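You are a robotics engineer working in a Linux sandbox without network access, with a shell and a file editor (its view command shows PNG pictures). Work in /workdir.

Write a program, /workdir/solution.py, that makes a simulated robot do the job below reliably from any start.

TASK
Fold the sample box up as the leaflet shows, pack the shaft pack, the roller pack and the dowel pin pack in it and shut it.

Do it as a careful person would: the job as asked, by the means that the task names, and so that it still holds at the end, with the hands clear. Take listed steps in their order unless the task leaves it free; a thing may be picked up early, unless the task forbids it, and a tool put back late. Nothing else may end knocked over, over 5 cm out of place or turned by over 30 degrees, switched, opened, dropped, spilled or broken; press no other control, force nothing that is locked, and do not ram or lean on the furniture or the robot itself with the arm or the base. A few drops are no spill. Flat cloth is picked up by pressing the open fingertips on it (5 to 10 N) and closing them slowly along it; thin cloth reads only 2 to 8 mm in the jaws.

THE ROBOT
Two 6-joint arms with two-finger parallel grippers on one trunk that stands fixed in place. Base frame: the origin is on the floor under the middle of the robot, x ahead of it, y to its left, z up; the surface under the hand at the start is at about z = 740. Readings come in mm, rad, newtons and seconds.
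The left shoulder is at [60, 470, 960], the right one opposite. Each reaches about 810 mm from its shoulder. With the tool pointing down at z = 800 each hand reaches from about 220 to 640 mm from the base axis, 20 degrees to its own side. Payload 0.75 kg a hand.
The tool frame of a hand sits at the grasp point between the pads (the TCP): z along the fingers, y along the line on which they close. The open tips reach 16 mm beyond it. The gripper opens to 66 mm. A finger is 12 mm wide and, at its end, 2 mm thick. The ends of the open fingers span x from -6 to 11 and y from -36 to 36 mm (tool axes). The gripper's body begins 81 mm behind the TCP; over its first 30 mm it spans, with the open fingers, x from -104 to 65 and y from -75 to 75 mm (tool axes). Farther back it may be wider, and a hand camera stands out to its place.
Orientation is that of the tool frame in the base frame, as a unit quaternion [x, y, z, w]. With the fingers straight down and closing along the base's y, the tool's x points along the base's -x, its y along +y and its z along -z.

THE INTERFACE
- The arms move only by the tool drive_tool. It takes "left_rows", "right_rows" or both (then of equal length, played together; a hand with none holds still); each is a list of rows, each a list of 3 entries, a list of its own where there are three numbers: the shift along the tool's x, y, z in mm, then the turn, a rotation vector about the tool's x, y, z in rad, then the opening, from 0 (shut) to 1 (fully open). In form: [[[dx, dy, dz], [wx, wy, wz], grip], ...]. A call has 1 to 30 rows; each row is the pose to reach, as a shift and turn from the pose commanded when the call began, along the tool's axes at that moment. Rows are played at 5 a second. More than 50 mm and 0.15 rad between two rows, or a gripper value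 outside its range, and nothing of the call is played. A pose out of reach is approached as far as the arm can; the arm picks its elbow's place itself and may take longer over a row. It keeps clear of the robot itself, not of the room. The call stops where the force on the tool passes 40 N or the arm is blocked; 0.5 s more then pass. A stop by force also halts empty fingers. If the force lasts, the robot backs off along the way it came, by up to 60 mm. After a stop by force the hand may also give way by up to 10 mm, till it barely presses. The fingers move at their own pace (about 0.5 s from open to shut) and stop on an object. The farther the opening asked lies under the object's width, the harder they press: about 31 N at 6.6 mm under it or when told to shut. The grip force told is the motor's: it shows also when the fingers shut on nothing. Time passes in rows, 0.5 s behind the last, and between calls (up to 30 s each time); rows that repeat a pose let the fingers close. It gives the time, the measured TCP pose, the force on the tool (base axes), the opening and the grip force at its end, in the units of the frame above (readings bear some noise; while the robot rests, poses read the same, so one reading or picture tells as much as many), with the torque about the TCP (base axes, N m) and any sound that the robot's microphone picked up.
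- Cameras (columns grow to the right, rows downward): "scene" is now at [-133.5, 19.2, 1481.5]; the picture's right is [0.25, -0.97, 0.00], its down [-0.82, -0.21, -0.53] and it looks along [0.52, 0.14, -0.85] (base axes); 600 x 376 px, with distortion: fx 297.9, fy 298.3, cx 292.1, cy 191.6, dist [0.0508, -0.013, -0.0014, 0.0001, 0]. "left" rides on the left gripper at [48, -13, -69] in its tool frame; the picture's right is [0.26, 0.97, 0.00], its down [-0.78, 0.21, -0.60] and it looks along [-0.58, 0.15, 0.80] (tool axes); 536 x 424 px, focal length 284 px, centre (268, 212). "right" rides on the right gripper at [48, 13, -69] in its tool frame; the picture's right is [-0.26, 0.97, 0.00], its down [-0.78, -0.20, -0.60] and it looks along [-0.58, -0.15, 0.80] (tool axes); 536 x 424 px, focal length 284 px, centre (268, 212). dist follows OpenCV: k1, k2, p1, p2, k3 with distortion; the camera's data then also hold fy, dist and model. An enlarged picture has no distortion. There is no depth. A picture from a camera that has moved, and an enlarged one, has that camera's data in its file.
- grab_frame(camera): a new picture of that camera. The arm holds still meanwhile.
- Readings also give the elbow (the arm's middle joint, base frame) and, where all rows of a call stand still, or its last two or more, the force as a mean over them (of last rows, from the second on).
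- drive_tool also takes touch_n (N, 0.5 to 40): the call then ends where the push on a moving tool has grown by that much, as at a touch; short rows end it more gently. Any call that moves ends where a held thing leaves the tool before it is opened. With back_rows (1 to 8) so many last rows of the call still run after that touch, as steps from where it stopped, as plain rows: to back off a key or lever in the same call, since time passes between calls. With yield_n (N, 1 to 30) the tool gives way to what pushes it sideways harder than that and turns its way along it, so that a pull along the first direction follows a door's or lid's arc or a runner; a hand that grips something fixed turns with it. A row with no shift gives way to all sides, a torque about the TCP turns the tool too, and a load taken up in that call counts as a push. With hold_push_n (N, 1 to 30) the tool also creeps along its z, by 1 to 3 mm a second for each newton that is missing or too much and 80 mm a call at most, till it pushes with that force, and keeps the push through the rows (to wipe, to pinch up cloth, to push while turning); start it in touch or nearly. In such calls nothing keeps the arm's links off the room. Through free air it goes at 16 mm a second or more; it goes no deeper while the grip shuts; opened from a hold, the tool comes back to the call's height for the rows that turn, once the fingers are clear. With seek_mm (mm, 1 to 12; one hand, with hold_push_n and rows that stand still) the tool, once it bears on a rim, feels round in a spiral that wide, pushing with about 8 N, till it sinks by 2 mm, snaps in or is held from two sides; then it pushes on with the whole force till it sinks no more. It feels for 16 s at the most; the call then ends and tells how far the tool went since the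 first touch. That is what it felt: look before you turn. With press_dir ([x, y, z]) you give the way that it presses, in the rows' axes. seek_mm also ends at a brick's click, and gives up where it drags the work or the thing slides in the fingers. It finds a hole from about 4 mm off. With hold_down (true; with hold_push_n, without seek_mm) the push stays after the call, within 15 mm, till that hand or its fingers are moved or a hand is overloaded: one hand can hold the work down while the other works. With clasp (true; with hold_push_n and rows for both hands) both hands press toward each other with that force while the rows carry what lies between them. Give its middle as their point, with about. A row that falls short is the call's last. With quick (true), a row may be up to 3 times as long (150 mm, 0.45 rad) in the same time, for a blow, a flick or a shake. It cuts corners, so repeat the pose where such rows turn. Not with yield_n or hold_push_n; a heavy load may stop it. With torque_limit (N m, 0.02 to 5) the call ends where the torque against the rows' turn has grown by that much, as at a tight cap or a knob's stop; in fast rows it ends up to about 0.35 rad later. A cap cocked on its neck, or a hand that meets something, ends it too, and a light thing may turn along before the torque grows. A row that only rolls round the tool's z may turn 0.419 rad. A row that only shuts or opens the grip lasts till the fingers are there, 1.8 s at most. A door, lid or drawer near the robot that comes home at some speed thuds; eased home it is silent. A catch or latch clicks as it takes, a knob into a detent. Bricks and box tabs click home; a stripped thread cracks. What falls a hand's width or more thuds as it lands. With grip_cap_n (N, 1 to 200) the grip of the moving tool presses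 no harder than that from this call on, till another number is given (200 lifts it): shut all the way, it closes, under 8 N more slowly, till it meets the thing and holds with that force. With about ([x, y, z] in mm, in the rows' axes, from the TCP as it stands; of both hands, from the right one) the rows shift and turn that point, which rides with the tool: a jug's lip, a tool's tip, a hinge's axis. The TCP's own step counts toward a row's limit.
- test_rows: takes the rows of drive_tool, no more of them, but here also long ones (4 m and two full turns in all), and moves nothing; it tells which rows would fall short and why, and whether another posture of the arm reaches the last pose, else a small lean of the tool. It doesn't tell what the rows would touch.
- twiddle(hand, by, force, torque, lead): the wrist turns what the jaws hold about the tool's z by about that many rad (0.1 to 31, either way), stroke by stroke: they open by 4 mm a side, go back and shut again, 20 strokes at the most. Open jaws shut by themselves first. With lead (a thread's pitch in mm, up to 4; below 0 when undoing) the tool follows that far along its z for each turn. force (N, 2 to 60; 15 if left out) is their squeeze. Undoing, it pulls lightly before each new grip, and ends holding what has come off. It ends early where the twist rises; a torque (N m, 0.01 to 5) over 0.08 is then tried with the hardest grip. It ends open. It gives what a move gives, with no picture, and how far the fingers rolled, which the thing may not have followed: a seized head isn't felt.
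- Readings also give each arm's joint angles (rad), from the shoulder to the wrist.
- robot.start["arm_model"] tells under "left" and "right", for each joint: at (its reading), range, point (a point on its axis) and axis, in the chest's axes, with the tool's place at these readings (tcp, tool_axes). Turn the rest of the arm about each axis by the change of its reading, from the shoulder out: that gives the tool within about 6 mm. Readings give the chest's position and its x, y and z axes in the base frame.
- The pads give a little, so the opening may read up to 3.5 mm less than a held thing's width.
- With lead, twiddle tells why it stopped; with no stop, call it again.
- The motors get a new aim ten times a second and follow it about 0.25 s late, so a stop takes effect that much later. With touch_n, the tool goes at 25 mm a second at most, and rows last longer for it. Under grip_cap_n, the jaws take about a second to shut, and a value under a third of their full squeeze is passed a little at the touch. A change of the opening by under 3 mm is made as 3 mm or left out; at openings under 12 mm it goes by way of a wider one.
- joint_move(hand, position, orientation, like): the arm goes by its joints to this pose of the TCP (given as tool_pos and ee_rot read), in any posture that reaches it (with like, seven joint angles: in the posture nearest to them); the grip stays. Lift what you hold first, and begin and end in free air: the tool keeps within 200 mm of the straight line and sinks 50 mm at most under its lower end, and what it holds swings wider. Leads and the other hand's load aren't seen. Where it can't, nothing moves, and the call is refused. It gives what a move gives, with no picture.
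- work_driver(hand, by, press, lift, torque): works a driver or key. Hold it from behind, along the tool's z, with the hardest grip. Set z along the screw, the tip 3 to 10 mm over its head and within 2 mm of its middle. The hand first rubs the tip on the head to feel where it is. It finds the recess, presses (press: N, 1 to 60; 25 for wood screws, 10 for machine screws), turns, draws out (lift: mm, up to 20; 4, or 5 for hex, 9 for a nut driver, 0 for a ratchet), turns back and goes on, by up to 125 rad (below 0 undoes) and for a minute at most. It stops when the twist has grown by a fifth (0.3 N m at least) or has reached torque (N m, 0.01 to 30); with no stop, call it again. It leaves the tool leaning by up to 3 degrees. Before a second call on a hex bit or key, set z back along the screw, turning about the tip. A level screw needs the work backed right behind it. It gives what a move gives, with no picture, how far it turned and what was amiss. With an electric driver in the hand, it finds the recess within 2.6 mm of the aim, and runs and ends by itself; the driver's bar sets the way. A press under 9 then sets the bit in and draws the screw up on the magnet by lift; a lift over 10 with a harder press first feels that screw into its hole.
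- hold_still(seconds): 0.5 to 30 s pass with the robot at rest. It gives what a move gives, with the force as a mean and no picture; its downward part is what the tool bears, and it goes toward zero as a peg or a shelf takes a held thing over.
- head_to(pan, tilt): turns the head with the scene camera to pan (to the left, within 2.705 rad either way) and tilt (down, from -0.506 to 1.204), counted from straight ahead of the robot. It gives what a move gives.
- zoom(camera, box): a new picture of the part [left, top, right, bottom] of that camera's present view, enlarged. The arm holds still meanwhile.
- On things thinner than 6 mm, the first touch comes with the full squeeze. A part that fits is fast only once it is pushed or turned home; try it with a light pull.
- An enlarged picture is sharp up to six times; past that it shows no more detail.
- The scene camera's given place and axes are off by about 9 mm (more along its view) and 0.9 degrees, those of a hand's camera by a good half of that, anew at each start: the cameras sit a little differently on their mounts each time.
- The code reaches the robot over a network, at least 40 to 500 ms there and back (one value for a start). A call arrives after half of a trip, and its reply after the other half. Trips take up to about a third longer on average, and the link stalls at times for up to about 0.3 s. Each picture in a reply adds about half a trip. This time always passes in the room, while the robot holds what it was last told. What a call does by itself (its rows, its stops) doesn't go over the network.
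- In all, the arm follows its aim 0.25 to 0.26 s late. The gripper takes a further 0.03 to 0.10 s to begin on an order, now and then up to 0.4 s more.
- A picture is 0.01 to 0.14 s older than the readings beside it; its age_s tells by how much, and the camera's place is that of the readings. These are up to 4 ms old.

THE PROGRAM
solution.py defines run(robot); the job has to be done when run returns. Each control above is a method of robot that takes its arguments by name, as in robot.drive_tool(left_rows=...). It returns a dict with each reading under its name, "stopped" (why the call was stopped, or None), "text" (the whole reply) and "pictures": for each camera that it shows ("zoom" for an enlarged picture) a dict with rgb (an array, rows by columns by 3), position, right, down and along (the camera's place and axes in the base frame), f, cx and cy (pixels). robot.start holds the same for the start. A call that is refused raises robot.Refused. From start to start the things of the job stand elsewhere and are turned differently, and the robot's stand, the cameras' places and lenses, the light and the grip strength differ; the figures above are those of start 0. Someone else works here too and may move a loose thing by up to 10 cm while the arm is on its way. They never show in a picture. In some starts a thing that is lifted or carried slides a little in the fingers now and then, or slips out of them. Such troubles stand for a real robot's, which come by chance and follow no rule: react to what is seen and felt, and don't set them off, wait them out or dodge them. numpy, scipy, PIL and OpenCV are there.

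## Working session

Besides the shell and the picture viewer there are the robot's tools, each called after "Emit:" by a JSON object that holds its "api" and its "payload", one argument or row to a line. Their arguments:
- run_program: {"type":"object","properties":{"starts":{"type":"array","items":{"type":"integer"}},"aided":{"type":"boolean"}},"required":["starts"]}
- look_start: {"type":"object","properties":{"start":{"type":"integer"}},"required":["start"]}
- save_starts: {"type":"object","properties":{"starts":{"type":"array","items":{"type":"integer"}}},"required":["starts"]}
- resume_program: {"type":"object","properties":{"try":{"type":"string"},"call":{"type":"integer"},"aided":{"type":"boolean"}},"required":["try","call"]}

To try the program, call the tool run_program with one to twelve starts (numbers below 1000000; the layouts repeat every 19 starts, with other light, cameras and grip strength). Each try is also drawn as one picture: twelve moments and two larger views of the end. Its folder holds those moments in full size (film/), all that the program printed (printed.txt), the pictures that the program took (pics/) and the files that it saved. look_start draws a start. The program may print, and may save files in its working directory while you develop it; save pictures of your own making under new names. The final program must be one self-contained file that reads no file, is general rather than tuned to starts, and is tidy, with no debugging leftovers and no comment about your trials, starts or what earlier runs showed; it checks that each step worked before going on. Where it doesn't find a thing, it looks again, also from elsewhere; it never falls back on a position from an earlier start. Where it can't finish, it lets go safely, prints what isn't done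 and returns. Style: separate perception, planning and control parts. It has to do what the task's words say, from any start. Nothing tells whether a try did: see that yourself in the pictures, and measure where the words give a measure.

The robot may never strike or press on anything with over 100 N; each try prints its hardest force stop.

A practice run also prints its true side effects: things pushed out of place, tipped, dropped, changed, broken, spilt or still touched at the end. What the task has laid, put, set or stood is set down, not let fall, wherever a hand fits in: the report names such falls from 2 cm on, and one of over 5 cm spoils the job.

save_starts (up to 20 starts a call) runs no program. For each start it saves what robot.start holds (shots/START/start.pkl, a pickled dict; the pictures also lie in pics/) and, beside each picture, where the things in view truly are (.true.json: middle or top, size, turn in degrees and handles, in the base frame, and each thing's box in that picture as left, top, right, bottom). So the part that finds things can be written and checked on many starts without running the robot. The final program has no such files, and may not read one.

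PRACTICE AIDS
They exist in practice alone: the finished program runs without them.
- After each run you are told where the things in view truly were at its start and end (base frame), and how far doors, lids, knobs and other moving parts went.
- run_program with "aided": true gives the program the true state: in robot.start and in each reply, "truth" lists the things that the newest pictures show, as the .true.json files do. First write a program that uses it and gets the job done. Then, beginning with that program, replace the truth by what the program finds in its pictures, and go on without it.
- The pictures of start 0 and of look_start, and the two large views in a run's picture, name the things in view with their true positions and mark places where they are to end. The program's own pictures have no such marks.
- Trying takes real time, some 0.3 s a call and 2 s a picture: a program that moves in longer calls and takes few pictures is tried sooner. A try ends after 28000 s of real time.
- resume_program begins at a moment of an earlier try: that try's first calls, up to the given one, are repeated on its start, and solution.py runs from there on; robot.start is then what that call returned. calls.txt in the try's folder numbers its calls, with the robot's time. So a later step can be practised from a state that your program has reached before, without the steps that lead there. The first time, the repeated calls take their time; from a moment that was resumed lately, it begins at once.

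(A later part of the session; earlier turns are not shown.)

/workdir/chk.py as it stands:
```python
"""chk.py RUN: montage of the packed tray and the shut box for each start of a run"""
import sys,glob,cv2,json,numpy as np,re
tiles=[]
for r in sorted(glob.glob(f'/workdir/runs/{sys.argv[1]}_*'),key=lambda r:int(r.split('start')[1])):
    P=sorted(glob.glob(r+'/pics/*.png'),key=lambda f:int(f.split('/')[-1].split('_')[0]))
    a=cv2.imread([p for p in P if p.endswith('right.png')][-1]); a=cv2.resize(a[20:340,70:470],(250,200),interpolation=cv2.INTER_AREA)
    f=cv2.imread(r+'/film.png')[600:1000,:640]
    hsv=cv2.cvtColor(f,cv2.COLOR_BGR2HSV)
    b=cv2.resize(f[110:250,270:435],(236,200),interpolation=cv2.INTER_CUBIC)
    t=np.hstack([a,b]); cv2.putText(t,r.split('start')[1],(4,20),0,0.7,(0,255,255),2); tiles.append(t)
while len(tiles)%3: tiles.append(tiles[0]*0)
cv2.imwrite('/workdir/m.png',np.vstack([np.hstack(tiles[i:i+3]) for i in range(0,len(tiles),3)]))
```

View /workdir/m074.png

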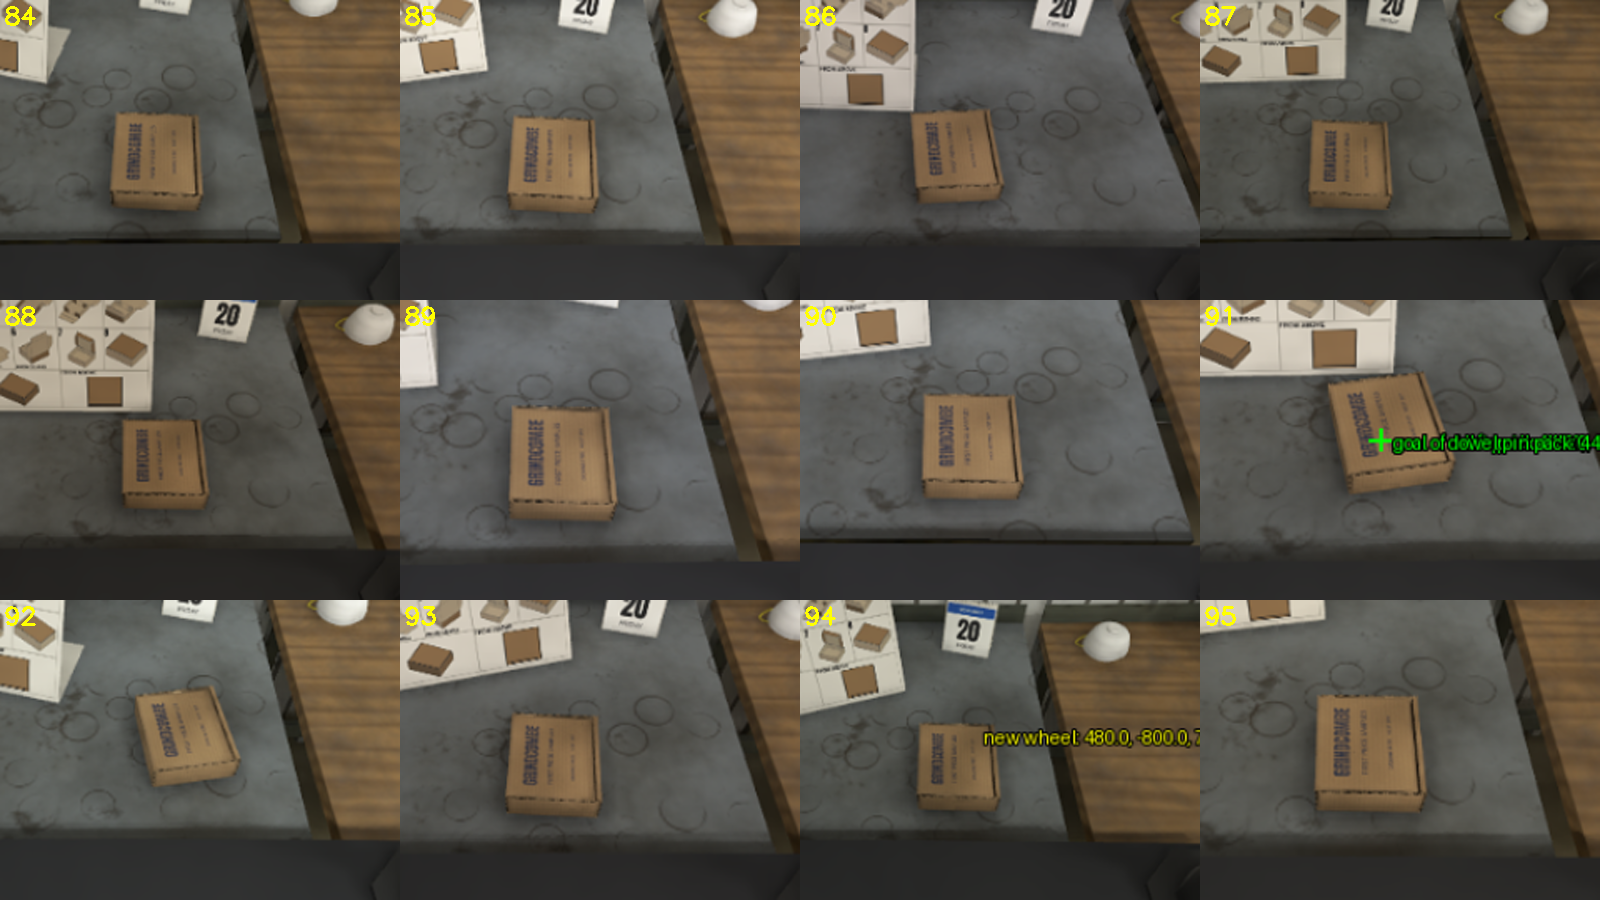

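View /workdir/runs/074_start93/film.png

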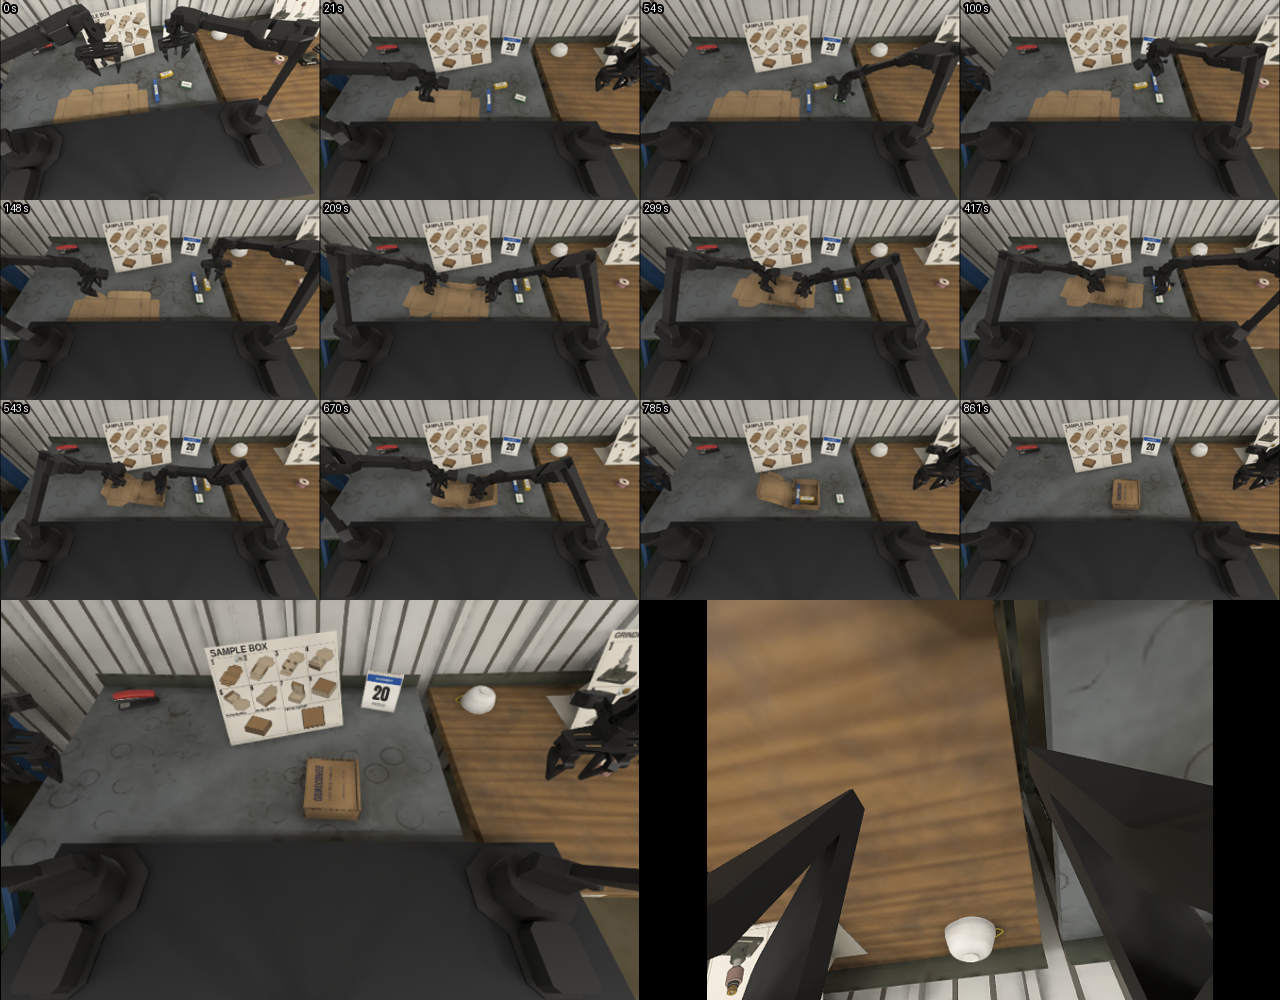

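Emit:
{"api": "run_program", "payload": {
  "starts": [96,97,99,101,102,117,119,103,104,105,106,107]
}}

```text
start 96: the program ran to its end; ended at 988 s after 597 calls; force stops 2, the hardest at 45 N; side effects: none; picture: runs/075_start96/film.png
truly, at the start (base frame, mm): sample box middle [453.0, 269.0, 741.0], turned 35.0 degrees; shaft pack middle [418.0, 27.0, 752.0], turned -8.0 degrees; sample box inside top [452.0, 271.0, 743.0], turned 35.0 degrees; roller pack middle [251.0, -64.0, 754.0], turned -20.0 degrees; dowel pin pack middle [434.0, -85.0, 750.0], turned -27.0 degrees; sample box right back ear middle [492.0, 428.0, 741.0], turned to 0.0 degrees (shut 90.0, open 0.0); sample box back wall middle [391.0, 358.0, 741.0], turned to 0.0 degrees (shut 90.0, open 0.0); sample box right side middle [554.0, 340.0, 741.0], turned to 0.0 degrees (shut 90.0, open 0.0); sample box right lid wing middle [422.0, 510.0, 741.0], turned to 0.0 degrees (shut 90.0, open 0.0); sample box lid middle [332.0, 442.0, 741.0], turned to -0.0 degrees (shut 90.0, open 0.0); sample box left back ear middle [291.0, 287.0, 741.0], turned to 0.0 degrees (shut 90.0, open 0.0); sample box left lid wing middle [238.0, 380.0, 741.0], turned to 0.0 degrees (shut 90.0, open 0.0); sample box right front ear middle [616.0, 252.0, 742.0], turned to 0.0 degrees (shut 90.0, open 0.0); sample box left side middle [352.0, 199.0, 741.0], turned to -0.0 degrees (shut 90.0, open 0.0); sample box lid flap middle [275.0, 523.0, 741.0], turned to 0.0 degrees (shut 90.0, open 0.0); sample box front wall middle [516.0, 181.0, 742.0], turned to -0.0 degrees (shut 90.0, open 0.0)
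truly, at the end (base frame, mm): sample box middle [402.0, -75.0, 741.0], turned -2.0 degrees; roller pack middle [367.0, -87.0, 757.0], turned 88.0 degrees
truly, parts that move: sample box right back ear turns from 90 (shut) to 0 (open) degrees: 0 at the start, -73.2 to 160.1 on the way, 90.6 at the end; sample box back wall turns from 90 (shut) to 0 (open) degrees: 0 at the start, -0.3 to 90.5 on the way, 87.7 at the end; sample box right side turns from 90 (shut) to 0 (open) degrees: 0 at the start, 0 to 159.9 on the way, 89.5 at the end; sample box right lid wing turns from 90 (shut) to 0 (open) degrees: 0 at the start, 0 to 172 on the way, 97.3 at the end; sample box lid turns from 90 (shut) to 0 (open) degrees: -0 at the start, -1.9 to 93.2 on the way, 93.2 at the end; sample box left back ear turns from 90 (shut) to 0 (open) degrees: 0 at the start, -64.6 to 159.3 on the way, 90.6 at the end; sample box left lid wing turns from 90 (shut) to 0 (open) degrees: 0 at the start, 0 to 169.8 on the way, 94.3 at the end; sample box right front ear turns from 90 (shut) to 0 (open) degrees: 0 at the start, -73.3 to 162.7 on the way, 89.6 at the end
Trying again, since stopped in row 9 (right hand): the held thing left the tool; the commanded pose is now the measured one.
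The box is folded, packed and shut.

start 97: the program ran to its end; ended at 918 s after 529 calls; force stops 3, the hardest at 41 N; side effects: none; picture: runs/075_start97/film.png
truly, at the start (base frame, mm): sample box middle [326.0, 174.0, 741.0], turned 10.0 degrees; shaft pack middle [363.0, -95.0, 752.0], turned -4.0 degrees; sample box inside top [326.0, 176.0, 743.0], turned 10.0 degrees; roller pack middle [493.0, -212.0, 754.0], turned 82.0 degrees; dowel pin pack middle [573.0, -51.0, 750.0], turned -159.0 degrees; sample box right back ear middle [430.0, 300.0, 741.0], turned to 0.0 degrees (shut 90.0, open 0.0); sample box right side middle [448.0, 194.0, 741.0], turned to 0.0 degrees (shut 90.0, open 0.0); sample box back wall middle [308.0, 281.0, 741.0], turned to -0.0 degrees (shut 90.0, open 0.0); sample box inner wall middle [354.0, 9.0, 741.0], turned to -0.0 degrees (shut 90.0, open 0.0); sample box right lid wing middle [402.0, 404.0, 741.0], turned to 0.0 degrees (shut 90.0, open 0.0); sample box wall top middle [349.0, 38.0, 741.0], turned to -0.0 degrees (shut 90.0, open 0.0); sample box right front ear middle [465.0, 88.0, 741.0], turned to -0.0 degrees (shut 90.0, open 0.0); leaflet middle [680.0, 301.0, 873.0], turned -94.0 degrees; sample box lid middle [291.0, 382.0, 741.0], turned to 0.0 degrees (shut 90.0, open 0.0); sample box front wall middle [344.0, 67.0, 741.0], turned to -0.0 degrees (shut 90.0, open 0.0); sample box left side middle [205.0, 154.0, 741.0], turned to 0.0 degrees (shut 90.0, open 0.0)
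truly, at the end (base frame, mm): sample box middle [426.0, -98.0, 741.0], turned 3.0 degrees; shaft pack middle [422.0, -52.0, 755.0], turned 2.0 degrees
truly, parts that move: sample box right back ear turns from 90 (shut) to 0 (open) degrees: 0 at the start, -73.1 to 161.1 on the way, 89.8 at the end; sample box right side turns from 90 (shut) to 0 (open) degrees: 0 at the start, 0 to 160.2 on the way, 89.5 at the end; sample box back wall turns from 90 (shut) to 0 (open) degrees: -0 at the start, -0.4 to 90.5 on the way, 87.6 at the end; sample box inner wall turns from 90 (shut) to 0 (open) degrees: -0 at the start, -0 to 154.8 on the way, 94.1 at the end; sample box right lid wing turns from 90 (shut) to 0 (open) degrees: 0 at the start, 0 to 172 on the way, 92 at the end; sample box wall top turns from 90 (shut) to 0 (open) degrees: -0 at the start, -0.3 to 87.6 on the way, 85.1 at the end; sample box right front ear turns from 90 (shut) to 0 (open) degrees: -0 at the start, -75.2 to 158.8 on the way, 89.6 at the end; sample box lid turns from 90 (shut) to 0 (open) degrees: 0 at the start, -2 to 92.4 on the way, 92.4 at the end
The box is folded, packed and shut.

start 99: the program ran to its end; ended at 879 s after 581 calls; force stops 2, the hardest at 44 N; side effects: none; picture: runs/075_start99/film.png
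truly, at the start (base frame, mm): sample box middle [418.0, 340.0, 741.0], turned 24.0 degrees; shaft pack middle [355.0, -15.0, 752.0], turned 52.0 degrees; sample box inside top [418.0, 342.0, 743.0], turned 24.0 degrees; roller pack middle [518.0, 66.0, 754.0], turned 57.0 degrees; dowel pin pack middle [575.0, -43.0, 750.0], turned 76.0 degrees; sample box back wall middle [374.0, 439.0, 741.0], turned to -0.0 degrees (shut 90.0, open 0.0); sample box left back ear middle [262.0, 389.0, 741.0], turned to 0.0 degrees (shut 90.0, open 0.0); sample box left side middle [306.0, 291.0, 741.0], turned to 0.0 degrees (shut 90.0, open 0.0); sample box lid middle [333.0, 534.0, 741.0], turned to 0.0 degrees (shut 90.0, open 0.0); sample box right back ear middle [487.0, 489.0, 741.0], turned to 0.0 degrees (shut 90.0, open 0.0); sample box right side middle [531.0, 390.0, 741.0], turned to 0.0 degrees (shut 90.0, open 0.0); sample box left lid wing middle [229.0, 491.0, 741.0], turned to 0.0 degrees (shut 90.0, open 0.0); sample box front wall middle [462.0, 241.0, 741.0], turned to -0.0 degrees (shut 90.0, open 0.0); sample box right lid wing middle [434.0, 582.0, 741.0], turned to 0.0 degrees (shut 90.0, open 0.0); sample box left front ear middle [349.0, 192.0, 741.0], turned to -0.0 degrees (shut 90.0, open 0.0); sample box wall top middle [474.0, 214.0, 741.0], turned to -0.0 degrees (shut 90.0, open 0.0)
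truly, at the end (base frame, mm): sample box middle [411.0, -86.0, 741.0], turned -1.0 degrees; roller pack middle [377.0, -99.0, 757.0], turned -90.0 degrees; new wheel middle [530.0, -800.0, 756.0], turned -78.0 degrees
truly, parts that move: sample box back wall turns from 90 (shut) to 0 (open) degrees: -0 at the start, -0 to 90.5 on the way, 87.6 at the end; sample box left back ear turns from 90 (shut) to 0 (open) degrees: 0 at the start, -65.6 to 160.9 on the way, 90 at the end; sample box left side turns from 90 (shut) to 0 (open) degrees: 0 at the start, 0 to 155.9 on the way, 89.5 at the end; sample box lid turns from 90 (shut) to 0 (open) degrees: 0 at the start, -2.1 to 92.1 on the way, 92.1 at the end; sample box right back ear turns from 90 (shut) to 0 (open) degrees: 0 at the start, -74 to 161.3 on the way, 90 at the end; sample box right side turns from 90 (shut) to 0 (open) degrees: 0 at the start, 0 to 161 on the way, 89.5 at the end; sample box left lid wing turns from 90 (shut) to 0 (open) degrees: 0 at the start, 0 to 172 on the way, 93.6 at the end; sample box front wall turns from 90 (shut) to 0 (open) degrees: -0 at the start, -0.1 to 90.5 on the way, 89.5 at the end
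The box is folded, packed and shut.

start 101: the program ran to its end; ended at 882 s after 594 calls; force stops 2, the hardest at 47 N; side effects: none; picture: runs/075_start101/film.png
truly, at the start (base frame, mm): sample box middle [392.0, 124.0, 741.0], turned 31.0 degrees; shaft pack middle [444.0, -102.0, 752.0], turned 18.0 degrees; sample box inside top [391.0, 126.0, 743.0], turned 31.0 degrees; roller pack middle [311.0, -271.0, 754.0], turned 124.0 degrees; dowel pin pack middle [408.0, -222.0, 750.0], turned 106.0 degrees; sample box left side middle [286.0, 61.0, 741.0], turned to 0.0 degrees (shut 90.0, open 0.0); sample box left front ear middle [342.0, -31.0, 741.0], turned to -0.0 degrees (shut 90.0, open 0.0); sample box back wall middle [336.0, 217.0, 741.0], turned to -0.0 degrees (shut 90.0, open 0.0); sample box left back ear middle [231.0, 153.0, 741.0], turned to 0.0 degrees (shut 90.0, open 0.0); sample box front wall middle [448.0, 32.0, 741.0], turned to -0.0 degrees (shut 90.0, open 0.0); sample box inner wall middle [478.0, -19.0, 741.0], turned to -0.0 degrees (shut 90.0, open 0.0); sample box wall top middle [463.0, 6.0, 741.0], turned to -0.0 degrees (shut 90.0, open 0.0); sample box right side middle [497.0, 188.0, 741.0], turned to 0.0 degrees (shut 90.0, open 0.0); sample box lid middle [283.0, 306.0, 741.0], turned to -0.0 degrees (shut 90.0, open 0.0); sample box right back ear middle [442.0, 280.0, 741.0], turned to 0.0 degrees (shut 90.0, open 0.0); sample box left lid wing middle [185.0, 250.0, 741.0], turned to 0.0 degrees (shut 90.0, open 0.0)
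truly, at the end (base frame, mm): sample box middle [375.0, -53.0, 741.0], turned 0.0 degrees
truly, parts that move: sample box left side turns from 90 (shut) to 0 (open) degrees: 0 at the start, 0 to 154 on the way, 89.5 at the end; sample box left front ear turns from 90 (shut) to 0 (open) degrees: -0 at the start, -50.1 to 161.4 on the way, 89.6 at the end; sample box back wall turns from 90 (shut) to 0 (open) degrees: -0 at the start, -0.1 to 90.5 on the way, 87.6 at the end; sample box left back ear turns from 90 (shut) to 0 (open) degrees: 0 at the start, -50 to 162.5 on the way, 89.5 at the end; sample box front wall turns from 90 (shut) to 0 (open) degrees: -0 at the start, -0.1 to 90.5 on the way, 89.5 at the end; sample box inner wall turns from 90 (shut) to 0 (open) degrees: -0 at the start, -0 to 154.8 on the way, 93.8 at the end; sample box wall top turns from 90 (shut) to 0 (open) degrees: -0 at the start, -0.2 to 88 on the way, 85.4 at the end; sample box right side turns from 90 (shut) to 0 (open) degrees: 0 at the start, 0 to 160.7 on the way, 89.5 at the end
Trying again, since stopped in row 8 (right hand): the held thing left the tool; the commanded pose is now the measured one.
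The box is folded, packed and shut.

start 102: the program ran to its end; ended at 816 s after 540 calls; force stops 1, the hardest at 43 N; side effects: none; picture: runs/075_start102/film.png
truly, at the start (base frame, mm): sample box middle [375.0, 147.0, 741.0], turned 2.0 degrees; shaft pack middle [523.0, -166.0, 752.0], turned -11.0 degrees; sample box inside top [375.0, 149.0, 743.0], turned 2.0 degrees; roller pack middle [375.0, -222.0, 754.0], turned -45.0 degrees; dowel pin pack middle [537.0, -327.0, 750.0], turned 166.0 degrees; sample box front wall middle [379.0, 39.0, 741.0], turned to -0.0 degrees (shut 90.0, open 0.0); sample box wall top middle [379.0, 9.0, 741.0], turned to -0.0 degrees (shut 90.0, open 0.0); sample box left front ear middle [256.0, 36.0, 741.0], turned to -0.0 degrees (shut 90.0, open 0.0); sample box inner wall middle [380.0, -20.0, 741.0], turned to -0.0 degrees (shut 90.0, open 0.0); sample box left side middle [252.0, 143.0, 741.0], turned to 0.0 degrees (shut 90.0, open 0.0); sample box right front ear middle [501.0, 43.0, 741.0], turned to -0.0 degrees (shut 90.0, open 0.0); sample box right side middle [498.0, 151.0, 741.0], turned to 0.0 degrees (shut 90.0, open 0.0); sample box back wall middle [372.0, 255.0, 741.0], turned to -0.0 degrees (shut 90.0, open 0.0); sample box left back ear middle [249.0, 251.0, 741.0], turned to 0.0 degrees (shut 90.0, open 0.0); sample box right back ear middle [495.0, 258.0, 741.0], turned to 0.0 degrees (shut 90.0, open 0.0); sample box lid middle [369.0, 358.0, 741.0], turned to 0.0 degrees (shut 90.0, open 0.0)
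truly, at the end (base frame, mm): sample box middle [401.0, -77.0, 741.0], turned -2.0 degrees
truly, parts that move: sample box front wall turns from 90 (shut) to 0 (open) degrees: -0 at the start, -0.1 to 90.5 on the way, 89.5 at the end; sample box wall top turns from 90 (shut) to 0 (open) degrees: -0 at the start, -0.2 to 88.6 on the way, 85.8 at the end; sample box left front ear turns from 90 (shut) to 0 (open) degrees: -0 at the start, -78.5 to 159.6 on the way, 89.6 at the end; sample box inner wall turns from 90 (shut) to 0 (open) degrees: -0 at the start, -0 to 154.8 on the way, 93.4 at the end; sample box left side turns from 90 (shut) to 0 (open) degrees: 0 at the start, 0 to 161.2 on the way, 89.5 at the end; sample box right front ear turns from 90 (shut) to 0 (open) degrees: -0 at the start, -78.5 to 159.7 on the way, 89.6 at the end; sample box right side turns from 90 (shut) to 0 (open) degrees: 0 at the start, 0 to 161.2 on the way, 89.5 at the end; sample box back wall turns from 90 (shut) to 0 (open) degrees: -0 at the start, -0.5 to 90.5 on the way, 90.3 at the end
Trying again, since stopped in row 10 (right hand): the held thing left the tool; the commanded pose is now the measured one.
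The box is folded, packed and shut.

start 117: the program ran to its end; ended at 882 s after 537 calls; force stops 3, the hardest at 46 N; side effects: none; picture: runs/075_start117/film.png
truly, at the start (base frame, mm): sample box middle [385.0, 99.0, 741.0], turned -24.0 degrees; shaft pack middle [461.0, -165.0, 752.0], turned -92.0 degrees; sample box inside top [385.0, 101.0, 743.0], turned -24.0 degrees; roller pack middle [276.0, -150.0, 754.0], turned -6.0 degrees; dowel pin pack middle [228.0, -235.0, 750.0], turned -16.0 degrees; sample box front wall middle [341.0, 0.0, 741.0], turned to -0.0 degrees (shut 90.0, open 0.0); sample box left side middle [272.0, 149.0, 741.0], turned to 0.0 degrees (shut 90.0, open 0.0); sample box wall top middle [328.0, -27.0, 741.0], turned to -0.0 degrees (shut 90.0, open 0.0); sample box left front ear middle [229.0, 51.0, 741.0], turned to -0.0 degrees (shut 90.0, open 0.0); sample box inner wall middle [317.0, -54.0, 741.0], turned to -0.0 degrees (shut 90.0, open 0.0); sample box back wall middle [429.0, 198.0, 741.0], turned to -0.0 degrees (shut 90.0, open 0.0); sample box right side middle [497.0, 49.0, 741.0], turned to 0.0 degrees (shut 90.0, open 0.0); sample box left back ear middle [316.0, 248.0, 741.0], turned to 0.0 degrees (shut 90.0, open 0.0); sample box right front ear middle [453.0, -49.0, 741.0], turned to -0.0 degrees (shut 90.0, open 0.0); sample box right back ear middle [541.0, 148.0, 741.0], turned to 0.0 degrees (shut 90.0, open 0.0); sample box lid middle [471.0, 292.0, 741.0], turned to 0.0 degrees (shut 90.0, open 0.0)
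truly, at the end (base frame, mm): sample box middle [379.0, -53.0, 741.0], turned 3.0 degrees
truly, parts that move: sample box front wall turns from 90 (shut) to 0 (open) degrees: -0 at the start, -0.1 to 90.6 on the way, 89.5 at the end; sample box left side turns from 90 (shut) to 0 (open) degrees: 0 at the start, 0 to 160.9 on the way, 89.5 at the end; sample box wall top turns from 90 (shut) to 0 (open) degrees: -0 at the start, -0.3 to 87.6 on the way, 85.2 at the end; sample box left front ear turns from 90 (shut) to 0 (open) degrees: -0 at the start, -77.5 to 161.9 on the way, 89.6 at the end; sample box inner wall turns from 90 (shut) to 0 (open) degrees: -0 at the start, -0 to 154.7 on the way, 94 at the end; sample box back wall turns from 90 (shut) to 0 (open) degrees: -0 at the start, -0 to 90.5 on the way, 87.6 at the end; sample box right side turns from 90 (shut) to 0 (open) degrees: 0 at the start, 0 to 160.2 on the way, 89.5 at the end; sample box left back ear turns from 90 (shut) to 0 (open) degrees: 0 at the start, -71.9 to 159.9 on the way, 90.1 at the end
The box is folded, packed and shut.

start 119: the program ran to its end; ended at 1141 s after 648 calls; force stops 5, the hardest at 52 N; side effects: none; picture: runs/075_start119/film.png
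truly, at the start (base frame, mm): sample box middle [344.0, 237.0, 741.0], turned 10.0 degrees; shaft pack middle [411.0, -79.0, 752.0], turned -54.0 degrees; sample box inside top [343.0, 239.0, 743.0], turned 10.0 degrees; roller pack middle [259.0, -85.0, 754.0], turned -133.0 degrees; dowel pin pack middle [251.0, -273.0, 750.0], turned -162.0 degrees; sample box front wall middle [362.0, 130.0, 741.0], turned to -0.0 degrees (shut 90.0, open 0.0); sample box wall top middle [367.0, 101.0, 741.0], turned to -0.0 degrees (shut 90.0, open 0.0); sample box right side middle [465.0, 258.0, 741.0], turned to 0.0 degrees (shut 90.0, open 0.0); sample box right front ear middle [483.0, 152.0, 741.0], turned to -0.0 degrees (shut 90.0, open 0.0); sample box inner wall middle [372.0, 72.0, 741.0], turned to -0.0 degrees (shut 90.0, open 0.0); leaflet middle [606.0, 296.0, 873.0], turned -83.0 degrees; sample box back wall middle [325.0, 344.0, 741.0], turned to -0.0 degrees (shut 90.0, open 0.0); sample box left side middle [222.0, 216.0, 741.0], turned to 0.0 degrees (shut 90.0, open 0.0); sample box left front ear middle [240.0, 110.0, 741.0], turned to -0.0 degrees (shut 90.0, open 0.0); sample box right back ear middle [447.0, 364.0, 741.0], turned to 0.0 degrees (shut 90.0, open 0.0); sample box left back ear middle [204.0, 322.0, 741.0], turned to 0.0 degrees (shut 90.0, open 0.0)
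truly, at the end (base frame, mm): sample box middle [400.0, -76.0, 741.0], turned 0.0 degrees; shaft pack middle [402.0, -29.0, 755.0], turned 180.0 degrees; dowel pin pack middle [430.0, -91.0, 753.0], turned -90.0 degrees
truly, parts that move: sample box front wall turns from 90 (shut) to 0 (open) degrees: -0 at the start, -0.1 to 90.5 on the way, 89.5 at the end; sample box wall top turns from 90 (shut) to 0 (open) degrees: -0 at the start, -0.3 to 88.9 on the way, 84 at the end; sample box right side turns from 90 (shut) to 0 (open) degrees: 0 at the start, 0 to 160.5 on the way, 89.5 at the end; sample box right front ear turns from 90 (shut) to 0 (open) degrees: -0 at the start, -76.2 to 162.7 on the way, 89.6 at the end; sample box inner wall turns from 90 (shut) to 0 (open) degrees: -0 at the start, -0 to 154.7 on the way, 95.2 at the end; sample box back wall turns from 90 (shut) to 0 (open) degrees: -0 at the start, -0.6 to 90.5 on the way, 87.6 at the end; sample box left side turns from 90 (shut) to 0 (open) degrees: 0 at the start, 0 to 157.1 on the way, 89.5 at the end; sample box left front ear turns from 90 (shut) to 0 (open) degrees: -0 at the start, -69 to 161.9 on the way, 89.6 at the end
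Trying again, since stopped in row 7 (left hand): the force on the tool passed its limit at 52 N (the readings are from after the stop); the commanded pose is now the measured one.
The box is folded, packed and shut.

start 103: the program ran to its end; ended at 1087 s after 728 calls; force stops 2, the hardest at 45 N; side effects: none; picture: runs/075_start103/film.png
truly, at the start (base frame, mm): sample box middle [452.0, 286.0, 741.0], turned 2.0 degrees; shaft pack middle [360.0, 72.0, 752.0], turned 2.0 degrees; sample box inside top [452.0, 288.0, 743.0], turned 2.0 degrees; roller pack middle [487.0, -61.0, 754.0], turned -93.0 degrees; dowel pin pack middle [596.0, -116.0, 750.0], turned -76.0 degrees; sample box back wall middle [449.0, 394.0, 741.0], turned to -0.0 degrees (shut 90.0, open 0.0); sample box left back ear middle [326.0, 390.0, 741.0], turned to 0.0 degrees (shut 90.0, open 0.0); sample box inner wall middle [457.0, 119.0, 741.0], turned to -0.0 degrees (shut 90.0, open 0.0); sample box left side middle [329.0, 282.0, 741.0], turned to 0.0 degrees (shut 90.0, open 0.0); sample box left front ear middle [332.0, 175.0, 741.0], turned to -0.0 degrees (shut 90.0, open 0.0); sample box wall top middle [456.0, 148.0, 741.0], turned to -0.0 degrees (shut 90.0, open 0.0); sample box lid middle [446.0, 497.0, 741.0], turned to 0.0 degrees (shut 90.0, open 0.0); sample box right back ear middle [572.0, 397.0, 741.0], turned to 0.0 degrees (shut 90.0, open 0.0); sample box front wall middle [455.0, 178.0, 741.0], turned to -0.0 degrees (shut 90.0, open 0.0); sample box right side middle [575.0, 290.0, 741.0], turned to 0.0 degrees (shut 90.0, open 0.0); sample box left lid wing middle [333.0, 497.0, 741.0], turned to 0.0 degrees (shut 90.0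, open 0.0)
truly, at the end (base frame, mm): sample box middle [393.0, -78.0, 741.0], turned -3.0 degrees; shaft pack middle [396.0, -32.0, 755.0], turned -2.0 degrees
truly, parts that move: sample box back wall turns from 90 (shut) to 0 (open) degrees: -0 at the start, -0.5 to 90.5 on the way, 87.6 at the end; sample box left back ear turns from 90 (shut) to 0 (open) degrees: 0 at the start, -64.9 to 161.1 on the way, 89.5 at the end; sample box inner wall turns from 90 (shut) to 0 (open) degrees: -0 at the start, -0 to 154.9 on the way, 94.7 at the end; sample box left side turns from 90 (shut) to 0 (open) degrees: 0 at the start, 0 to 155.7 on the way, 89.5 at the end; sample box left front ear turns from 90 (shut) to 0 (open) degrees: -0 at the start, -65 to 160.8 on the way, 89.6 at the end; sample box wall top turns from 90 (shut) to 0 (open) degrees: -0 at the start, -0.4 to 87.7 on the way, 84.5 at the end; sample box lid turns from 90 (shut) to 0 (open) degrees: 0 at the start, -2.2 to 92 on the way, 92 at the end; sample box right back ear turns from 90 (shut) to 0 (open) degrees: 0 at the start, -74.4 to 159.4 on the way, 89.5 at the end
The box is folded, packed and shut.

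start 104: the program ran to its end; ended at 921 s after 619 calls; force stops 2, the hardest at 44 N; side effects: none; picture: runs/075_start104/film.png
truly, at the start (base frame, mm): sample box middle [449.0, 279.0, 741.0], turned 33.0 degrees; shaft pack middle [280.0, -40.0, 752.0], turned 128.0 degrees; sample box inside top [449.0, 280.0, 743.0], turned 33.0 degrees; roller pack middle [406.0, -105.0, 754.0], turned 97.0 degrees; dowel pin pack middle [515.0, -56.0, 750.0], turned -139.0 degrees; sample box left side middle [346.0, 211.0, 741.0], turned to 0.0 degrees (shut 90.0, open 0.0); sample box back wall middle [390.0, 369.0, 741.0], turned to -0.0 degrees (shut 90.0, open 0.0); sample box front wall middle [509.0, 188.0, 741.0], turned to -0.0 degrees (shut 90.0, open 0.0); sample box left back ear middle [288.0, 301.0, 741.0], turned to 0.0 degrees (shut 90.0, open 0.0); sample box left front ear middle [405.0, 121.0, 741.0], turned to -0.0 degrees (shut 90.0, open 0.0); sample box wall top middle [525.0, 163.0, 741.0], turned to -0.0 degrees (shut 90.0, open 0.0); sample box right side middle [553.0, 346.0, 741.0], turned to 0.0 degrees (shut 90.0, open 0.0); sample box inner wall middle [541.0, 138.0, 741.0], turned to -0.0 degrees (shut 90.0, open 0.0); sample box right back ear middle [494.0, 436.0, 741.0], turned to 0.0 degrees (shut 90.0, open 0.0); sample box right front ear middle [611.0, 256.0, 741.0], turned to -0.0 degrees (shut 90.0, open 0.0); sample box lid middle [334.0, 455.0, 741.0], turned to 0.0 degrees (shut 90.0, open 0.0)
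truly, at the end (base frame, mm): sample box middle [384.0, -64.0, 741.0], turned -4.0 degrees; sample box inside top [384.0, -63.0, 743.0], turned -4.0 degrees
truly, parts that move: sample box left side turns from 90 (shut) to 0 (open) degrees: 0 at the start, 0 to 157 on the way, 89.5 at the end; sample box back wall turns from 90 (shut) to 0 (open) degrees: -0 at the start, -0.1 to 90.5 on the way, 87.6 at the end; sample box front wall turns from 90 (shut) to 0 (open) degrees: -0 at the start, -0.1 to 90.6 on the way, 89.5 at the end; sample box left back ear turns from 90 (shut) to 0 (open) degrees: 0 at the start, -67.9 to 159.9 on the way, 90 at the end; sample box left front ear turns from 90 (shut) to 0 (open) degrees: -0 at the start, -68 to 159 on the way, 89.6 at the end; sample box wall top turns from 90 (shut) to 0 (open) degrees: -0 at the start, -0.3 to 87.3 on the way, 84.8 at the end; sample box right side turns from 90 (shut) to 0 (open) degrees: 0 at the start, 0 to 160.9 on the way, 89.5 at the end; sample box inner wall turns from 90 (shut) to 0 (open) degrees: -0 at the start, -0 to 154.7 on the way, 94.4 at the end
Trying again, since stopped in row 8 (right hand): the held thing left the tool; the commanded pose is now the measured one.
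The box is folded, packed and shut.

start 105: the program ran to its end; ended at 897 s after 589 calls; force stops 1, the hardest at 40 N; side effects: none; picture: runs/075_start105/film.png
truly, at the start (base frame, mm): sample box middle [347.0, 102.0, 741.0], turned -10.0 degrees; shaft pack middle [576.0, -216.0, 752.0], turned 97.0 degrees; sample box inside top [348.0, 104.0, 743.0], turned -10.0 degrees; roller pack middle [481.0, -209.0, 754.0], turned 160.0 degrees; dowel pin pack middle [258.0, -245.0, 750.0], turned -124.0 degrees; sample box front wall middle [328.0, -4.0, 741.0], turned to -0.0 degrees (shut 90.0, open 0.0); sample box wall top middle [323.0, -34.0, 741.0], turned to -0.0 degrees (shut 90.0, open 0.0); sample box left side middle [226.0, 124.0, 741.0], turned to 0.0 degrees (shut 90.0, open 0.0); sample box right side middle [469.0, 81.0, 741.0], turned to 0.0 degrees (shut 90.0, open 0.0); sample box back wall middle [366.0, 209.0, 741.0], turned to -0.0 degrees (shut 90.0, open 0.0); sample box inner wall middle [318.0, -63.0, 741.0], turned to -0.0 degrees (shut 90.0, open 0.0); sample box left front ear middle [207.0, 18.0, 741.0], turned to -0.0 degrees (shut 90.0, open 0.0); sample box right front ear middle [450.0, -25.0, 741.0], turned to -0.0 degrees (shut 90.0, open 0.0); sample box left back ear middle [245.0, 229.0, 741.0], turned to 0.0 degrees (shut 90.0, open 0.0); sample box right back ear middle [487.0, 187.0, 741.0], turned to 0.0 degrees (shut 90.0, open 0.0); sample box lid middle [384.0, 310.0, 741.0], turned to 0.0 degrees (shut 90.0, open 0.0)
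truly, at the end (base frame, mm): sample box middle [415.0, -82.0, 741.0], turned 3.0 degrees; dowel pin pack middle [446.0, -94.0, 753.0], turned -87.0 degrees
truly, parts that move: sample box front wall turns from 90 (shut) to 0 (open) degrees: -0 at the start, -0.1 to 90.6 on the way, 89.5 at the end; sample box wall top turns from 90 (shut) to 0 (open) degrees: -0 at the start, -0.3 to 86.1 on the way, 83.3 at the end; sample box left side turns from 90 (shut) to 0 (open) degrees: 0 at the start, 0 to 161 on the way, 89.5 at the end; sample box right side turns from 90 (shut) to 0 (open) degrees: 0 at the start, 0 to 160.2 on the way, 89.5 at the end; sample box back wall turns from 90 (shut) to 0 (open) degrees: -0 at the start, -0.5 to 90.5 on the way, 90.3 at the end; sample box inner wall turns from 90 (shut) to 0 (open) degrees: -0 at the start, -0 to 154.8 on the way, 95.9 at the end; sample box left front ear turns from 90 (shut) to 0 (open) degrees: -0 at the start, -77.9 to 162.3 on the way, 89.6 at the end; sample box right front ear turns from 90 (shut) to 0 (open) degrees: -0 at the start, -75.3 to 158.9 on the way, 89.6 at the end
Trying again, since stopped in row 6 (right hand): the held thing left the tool; the commanded pose is now the measured one.
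The box is folded, packed and shut.

start 106: the program ran to its end; ended at 838 s after 560 calls; force stops 2, the hardest at 42 N; side effects: none; picture: runs/075_start106/film.png
truly, at the start (base frame, mm): sample box middle [406.0, 254.0, 741.0], turned 14.0 degrees; shaft pack middle [493.0, -35.0, 752.0], turned 7.0 degrees; sample box inside top [406.0, 256.0, 743.0], turned 14.0 degrees; roller pack middle [362.0, -108.0, 754.0], turned 89.0 degrees; dowel pin pack middle [549.0, -201.0, 750.0], turned 108.0 degrees; sample box left side middle [287.0, 225.0, 741.0], turned to 0.0 degrees (shut 90.0, open 0.0); sample box front wall middle [432.0, 149.0, 741.0], turned to -0.0 degrees (shut 90.0, open 0.0); sample box left front ear middle [313.0, 120.0, 741.0], turned to -0.0 degrees (shut 90.0, open 0.0); sample box wall top middle [440.0, 120.0, 741.0], turned to -0.0 degrees (shut 90.0, open 0.0); sample box inner wall middle [447.0, 92.0, 741.0], turned to -0.0 degrees (shut 90.0, open 0.0); sample box back wall middle [380.0, 359.0, 741.0], turned to -0.0 degrees (shut 90.0, open 0.0); sample box left back ear middle [261.0, 329.0, 741.0], turned to 0.0 degrees (shut 90.0, open 0.0); sample box right side middle [526.0, 284.0, 741.0], turned to 0.0 degrees (shut 90.0, open 0.0); sample box right front ear middle [552.0, 179.0, 741.0], turned to -0.0 degrees (shut 90.0, open 0.0); sample box right back ear middle [500.0, 388.0, 741.0], turned to 0.0 degrees (shut 90.0, open 0.0); sample box lid middle [356.0, 459.0, 741.0], turned to 0.0 degrees (shut 90.0, open 0.0)
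truly, at the end (base frame, mm): sample box middle [398.0, -76.0, 741.0], turned -3.0 degrees
truly, parts that move: sample box left side turns from 90 (shut) to 0 (open) degrees: 0 at the start, 0 to 152.1 on the way, 89.5 at the end; sample box front wall turns from 90 (shut) to 0 (open) degrees: -0 at the start, -0.1 to 90.6 on the way, 89.5 at the end; sample box left front ear turns from 90 (shut) to 0 (open) degrees: -0 at the start, -49.3 to 160 on the way, 89.6 at the end; sample box wall top turns from 90 (shut) to 0 (open) degrees: -0 at the start, -0.4 to 87.5 on the way, 84.2 at the end; sample box inner wall turns from 90 (shut) to 0 (open) degrees: -0 at the start, -0 to 154.8 on the way, 95 at the end; sample box back wall turns from 90 (shut) to 0 (open) degrees: -0 at the start, -0 to 90.5 on the way, 87.6 at the end; sample box left back ear turns from 90 (shut) to 0 (open) degrees: 0 at the start, -49.2 to 160.8 on the way, 90 at the end; sample box right side turns from 90 (shut) to 0 (open) degrees: 0 at the start, 0 to 161.2 on the way, 89.5 at the end
The box is folded, packed and shut.

start 107: the program ran to its end; ended at 999 s after 607 calls; force stops 1, the hardest at 40 N; side effects: none; picture: runs/075_start107/film.png
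truly, at the start (base frame, mm): sample box middle [347.0, 155.0, 741.0], turned -19.0 degrees; shaft pack middle [289.0, -106.0, 752.0], turned 24.0 degrees; sample box inside top [348.0, 157.0, 743.0], turned -19.0 degrees; roller pack middle [338.0, -238.0, 754.0], turned 174.0 degrees; dowel pin pack middle [514.0, -202.0, 750.0], turned 32.0 degrees; sample box back wall middle [382.0, 258.0, 741.0], turned to -0.0 degrees (shut 90.0, open 0.0); sample box right side middle [464.0, 116.0, 741.0], turned to 0.0 degrees (shut 90.0, open 0.0); sample box right back ear middle [498.0, 218.0, 741.0], turned to 0.0 degrees (shut 90.0, open 0.0); sample box front wall middle [313.0, 53.0, 741.0], turned to -0.0 degrees (shut 90.0, open 0.0); sample box left side middle [231.0, 194.0, 741.0], turned to 0.0 degrees (shut 90.0, open 0.0); sample box right front ear middle [430.0, 14.0, 741.0], turned to -0.0 degrees (shut 90.0, open 0.0); sample box left back ear middle [265.0, 296.0, 741.0], turned to 0.0 degrees (shut 90.0, open 0.0); sample box inner wall middle [294.0, -4.0, 741.0], turned to -0.0 degrees (shut 90.0, open 0.0); sample box wall top middle [303.0, 24.0, 741.0], turned to -0.0 degrees (shut 90.0, open 0.0); sample box lid middle [415.0, 355.0, 741.0], turned to 0.0 degrees (shut 90.0, open 0.0); sample box right lid wing middle [522.0, 323.0, 741.0], turned to 0.0 degrees (shut 90.0, open 0.0)
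truly, at the end (base frame, mm): sample box middle [401.0, -83.0, 741.0], turned -1.0 degrees
truly, parts that move: sample box back wall turns from 90 (shut) to 0 (open) degrees: -0 at the start, -0.1 to 90.5 on the way, 87.7 at the end; sample box right side turns from 90 (shut) to 0 (open) degrees: 0 at the start, 0 to 160.3 on the way, 89.5 at the end; sample box right back ear turns from 90 (shut) to 0 (open) degrees: 0 at the start, -73.4 to 160.6 on the way, 90 at the end; sample box front wall turns from 90 (shut) to 0 (open) degrees: -0 at the start, -0.1 to 90.5 on the way, 89.5 at the end; sample box left side turns from 90 (shut) to 0 (open) degrees: 0 at the start, 0 to 153 on the way, 89.5 at the end; sample box right front ear turns from 90 (shut) to 0 (open) degrees: -0 at the start, -75.5 to 159.4 on the way, 89.6 at the end; sample box left back ear turns from 90 (shut) to 0 (open) degrees: 0 at the start, -46.3 to 162.8 on the way, 90 at the end; sample box inner wall turns from 90 (shut) to 0 (open) degrees: -0 at the start, -0 to 154.8 on the way, 96.2 at the end
The box is folded, packed and shut.
```

```bash
cd /workdir; python3 chk.py 075; grep -n "left the tool" runs/075_*/calls.txt | cut -c1-260; head -c 1200 runs/075_start96/calls.txt
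```

```text
1 1.7 s joint_move
2 4.3 s joint_move
3 5.7 s head_to
4 6.0 s grab_frame
5 7.1 s zoom
6 7.6 s grab_frame
7 9.8 s joint_move
8 10.0 s grab_frame
9 11.9 s joint_move
10 12.2 s grab_frame
11 15.1 s joint_move
12 15.4 s grab_frame
13 17.3 s joint_move
14 17.5 s grab_frame
15 19.1 s joint_move
16 19.4 s grab_frame
17 22.1 s joint_move
18 22.3 s grab_frame
19 24.4 s joint_move
20 24.7 s grab_frame
21 27.1 s joint_move
22 29.7 s joint_move
23 30.0 s grab_frame
24 32.1 s joint_move
25 32.3 s grab_frame
26 35.0 s joint_move
27 35.2 s grab_frame
28 37.8 s joint_move
29 38.0 s grab_frame
30 40.2 s joint_move
31 40.4 s grab_frame
32 43.0 s joint_move
33 43.2 s grab_frame
34 43.6 s zoom
35 46.7 s joint_move
36 46.9 s grab_frame
37 48.6 s joint_move
38 49.8 s drive_tool
39 50.0 s grab_frame
40 52.5 s drive_tool
41 55.6 s drive_tool
42 58.0 s drive_tool
43 61.1 s drive_tool
44 62.2 s drive_tool
45 63.4 s drive_tool
46 64.5 s drive_tool
47 65.9 s drive_tool
48 67.0 s drive_tool
49 68.2 s drive_tool
50 69.3 s drive_tool
51 70.6 s drive_tool
52 72.8 s drive_tool
53 73.8 s joint_move
54 74.0 s grab_frame
55 76.7 s joint_move
56 76.9 s grab_frame
57 78.4 s joint_move
58 79.5 s drive_tool
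59 80.7 s dri
```

View /workdir/m.png

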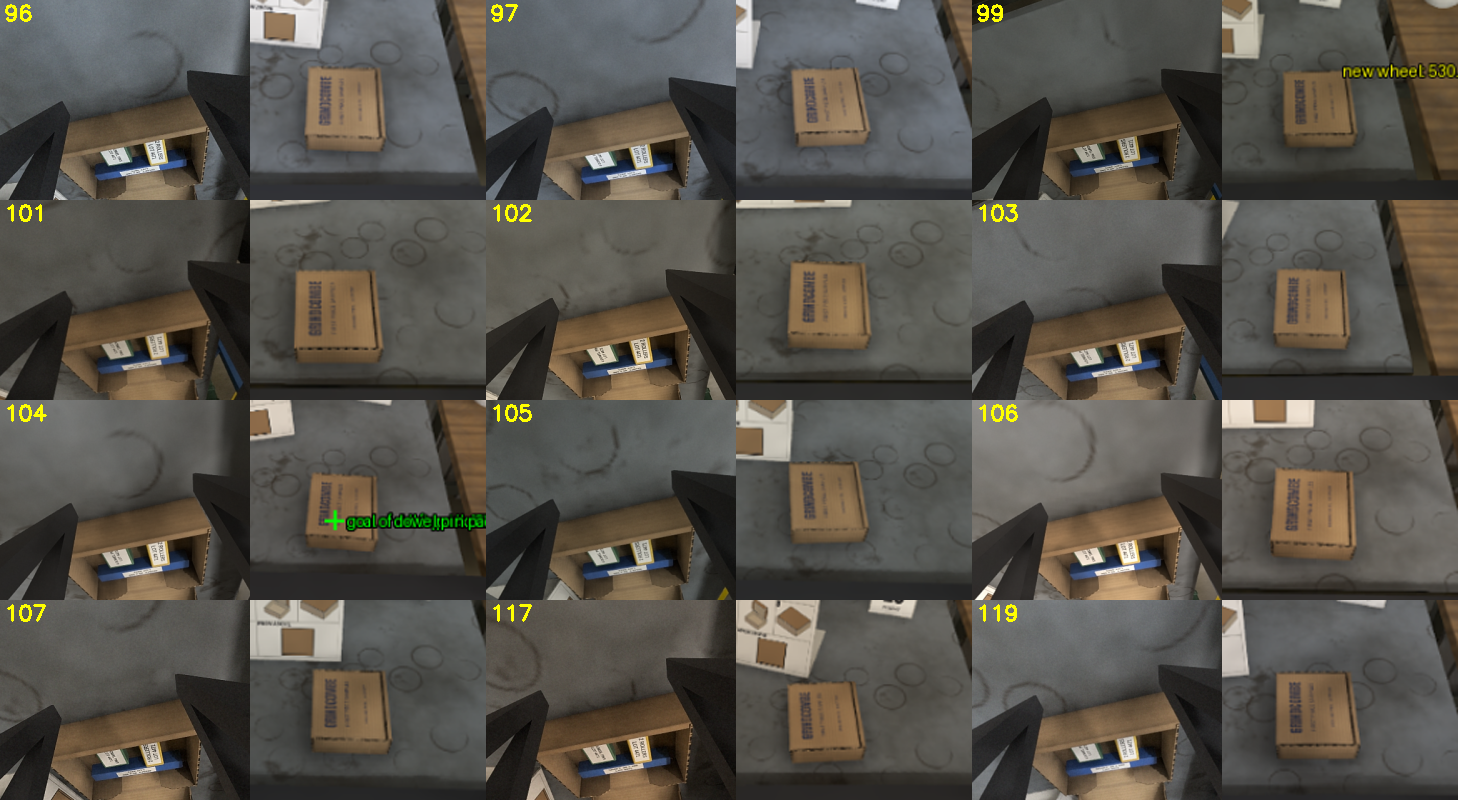

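```bash
cd /workdir && grep -n "def \|^class " src/job.py | head -80; grep -n "def take_pack\|def grasp\|def fetch\|def move_pack\|def carry_pack\|def stow" -r src; for s in 96 101 102 104 105; do echo == $s; cat runs/075_start$s/printed.txt | cut -c1-200; ls runs/075_start$s/pics | wc -l; done; ls runs/075_start96/pics | head -40
```

```text
3:class Job:
16:    def __init__(self, robot):
23:    def steps(self):
28:    def look(self, name, **doubts):
35:    def inspect(self, panel, **doubts):
39:    def seek_box(self, anywhere):
47:    def seek_packs(self, names):
61:    def look_round(self):
71:    def survey(self, hand):
81:    def look_at_pack(self, name):
94:    def move_pack(self, name, goal, height):
116:    def park_packs(self):
129:    def bring(self, stage):
152:    def hold(self, name, panel):
159:    def lift(self, panel, enough=11):
172:    def bend(self, panel, hold, rest, least):
190:    def raise_sides(self):
199:    def fold_ears(self):
211:    def fold_front(self):
234:    def check_front(self):
240:    def raise_back(self):
254:    def fold_lid(self):
260:    def room_round(self, name):
265:    def stow(self, name):
287:    def pack(self):
293:    def shut(self):
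313:    def attempt(self, step):
325:    def start_over(self):
src/job.py:94:    def move_pack(self, name, goal, height):
src/job.py:265:    def stow(self, name):
src/room.py:21:def grasps(pack):
src/hands.py:286:    def take_pack(self, T, drawn_in, width, height):
src/hands.py:300:    def carry_pack(self, T, height):
== 96
Trying again, since stopped in row 9 (right hand): the held thing left the tool; the commanded pose is now the measured one.
The box is folded, packed and shut.
204
== 101
Trying again, since stopped in row 8 (right hand): the held thing left the tool; the commanded pose is now the measured one.
The box is folded, packed and shut.
208
== 102
Trying again, since stopped in row 10 (right hand): the held thing left the tool; the commanded pose is now the measured one.
The box is folded, packed and shut.
186
== 104
Trying again, since stopped in row 8 (right hand): the held thing left the tool; the commanded pose is now the measured one.
The box is folded, packed and shut.
212
== 105
Trying again, since stopped in row 6 (right hand): the held thing left the tool; the commanded pose is now the measured one.
The box is folded, packed and shut.
198
000_left.json
000_left.png
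000_right.json
000_right.png
000_scene.json
000_scene.png
005_scene.json
005_scene.png
006_zoom.json
006_zoom.png
007_scene.json
007_scene.png
009_left.json
009_left.png
011_left.json
011_left.png
014_left.json
014_left.png
016_left.json
016_left.png
018_left.json
018_left.png
021_left.json
021_left.png
023_left.json
023_left.png
027_right.json
027_right.png
029_right.json
029_right.png
032_right.json
032_right.png
034_right.json
034_right.png
037_right.json
037_right.png
039_scene.json
039_scene.png
040_zoom.json
040_zoom.png
```

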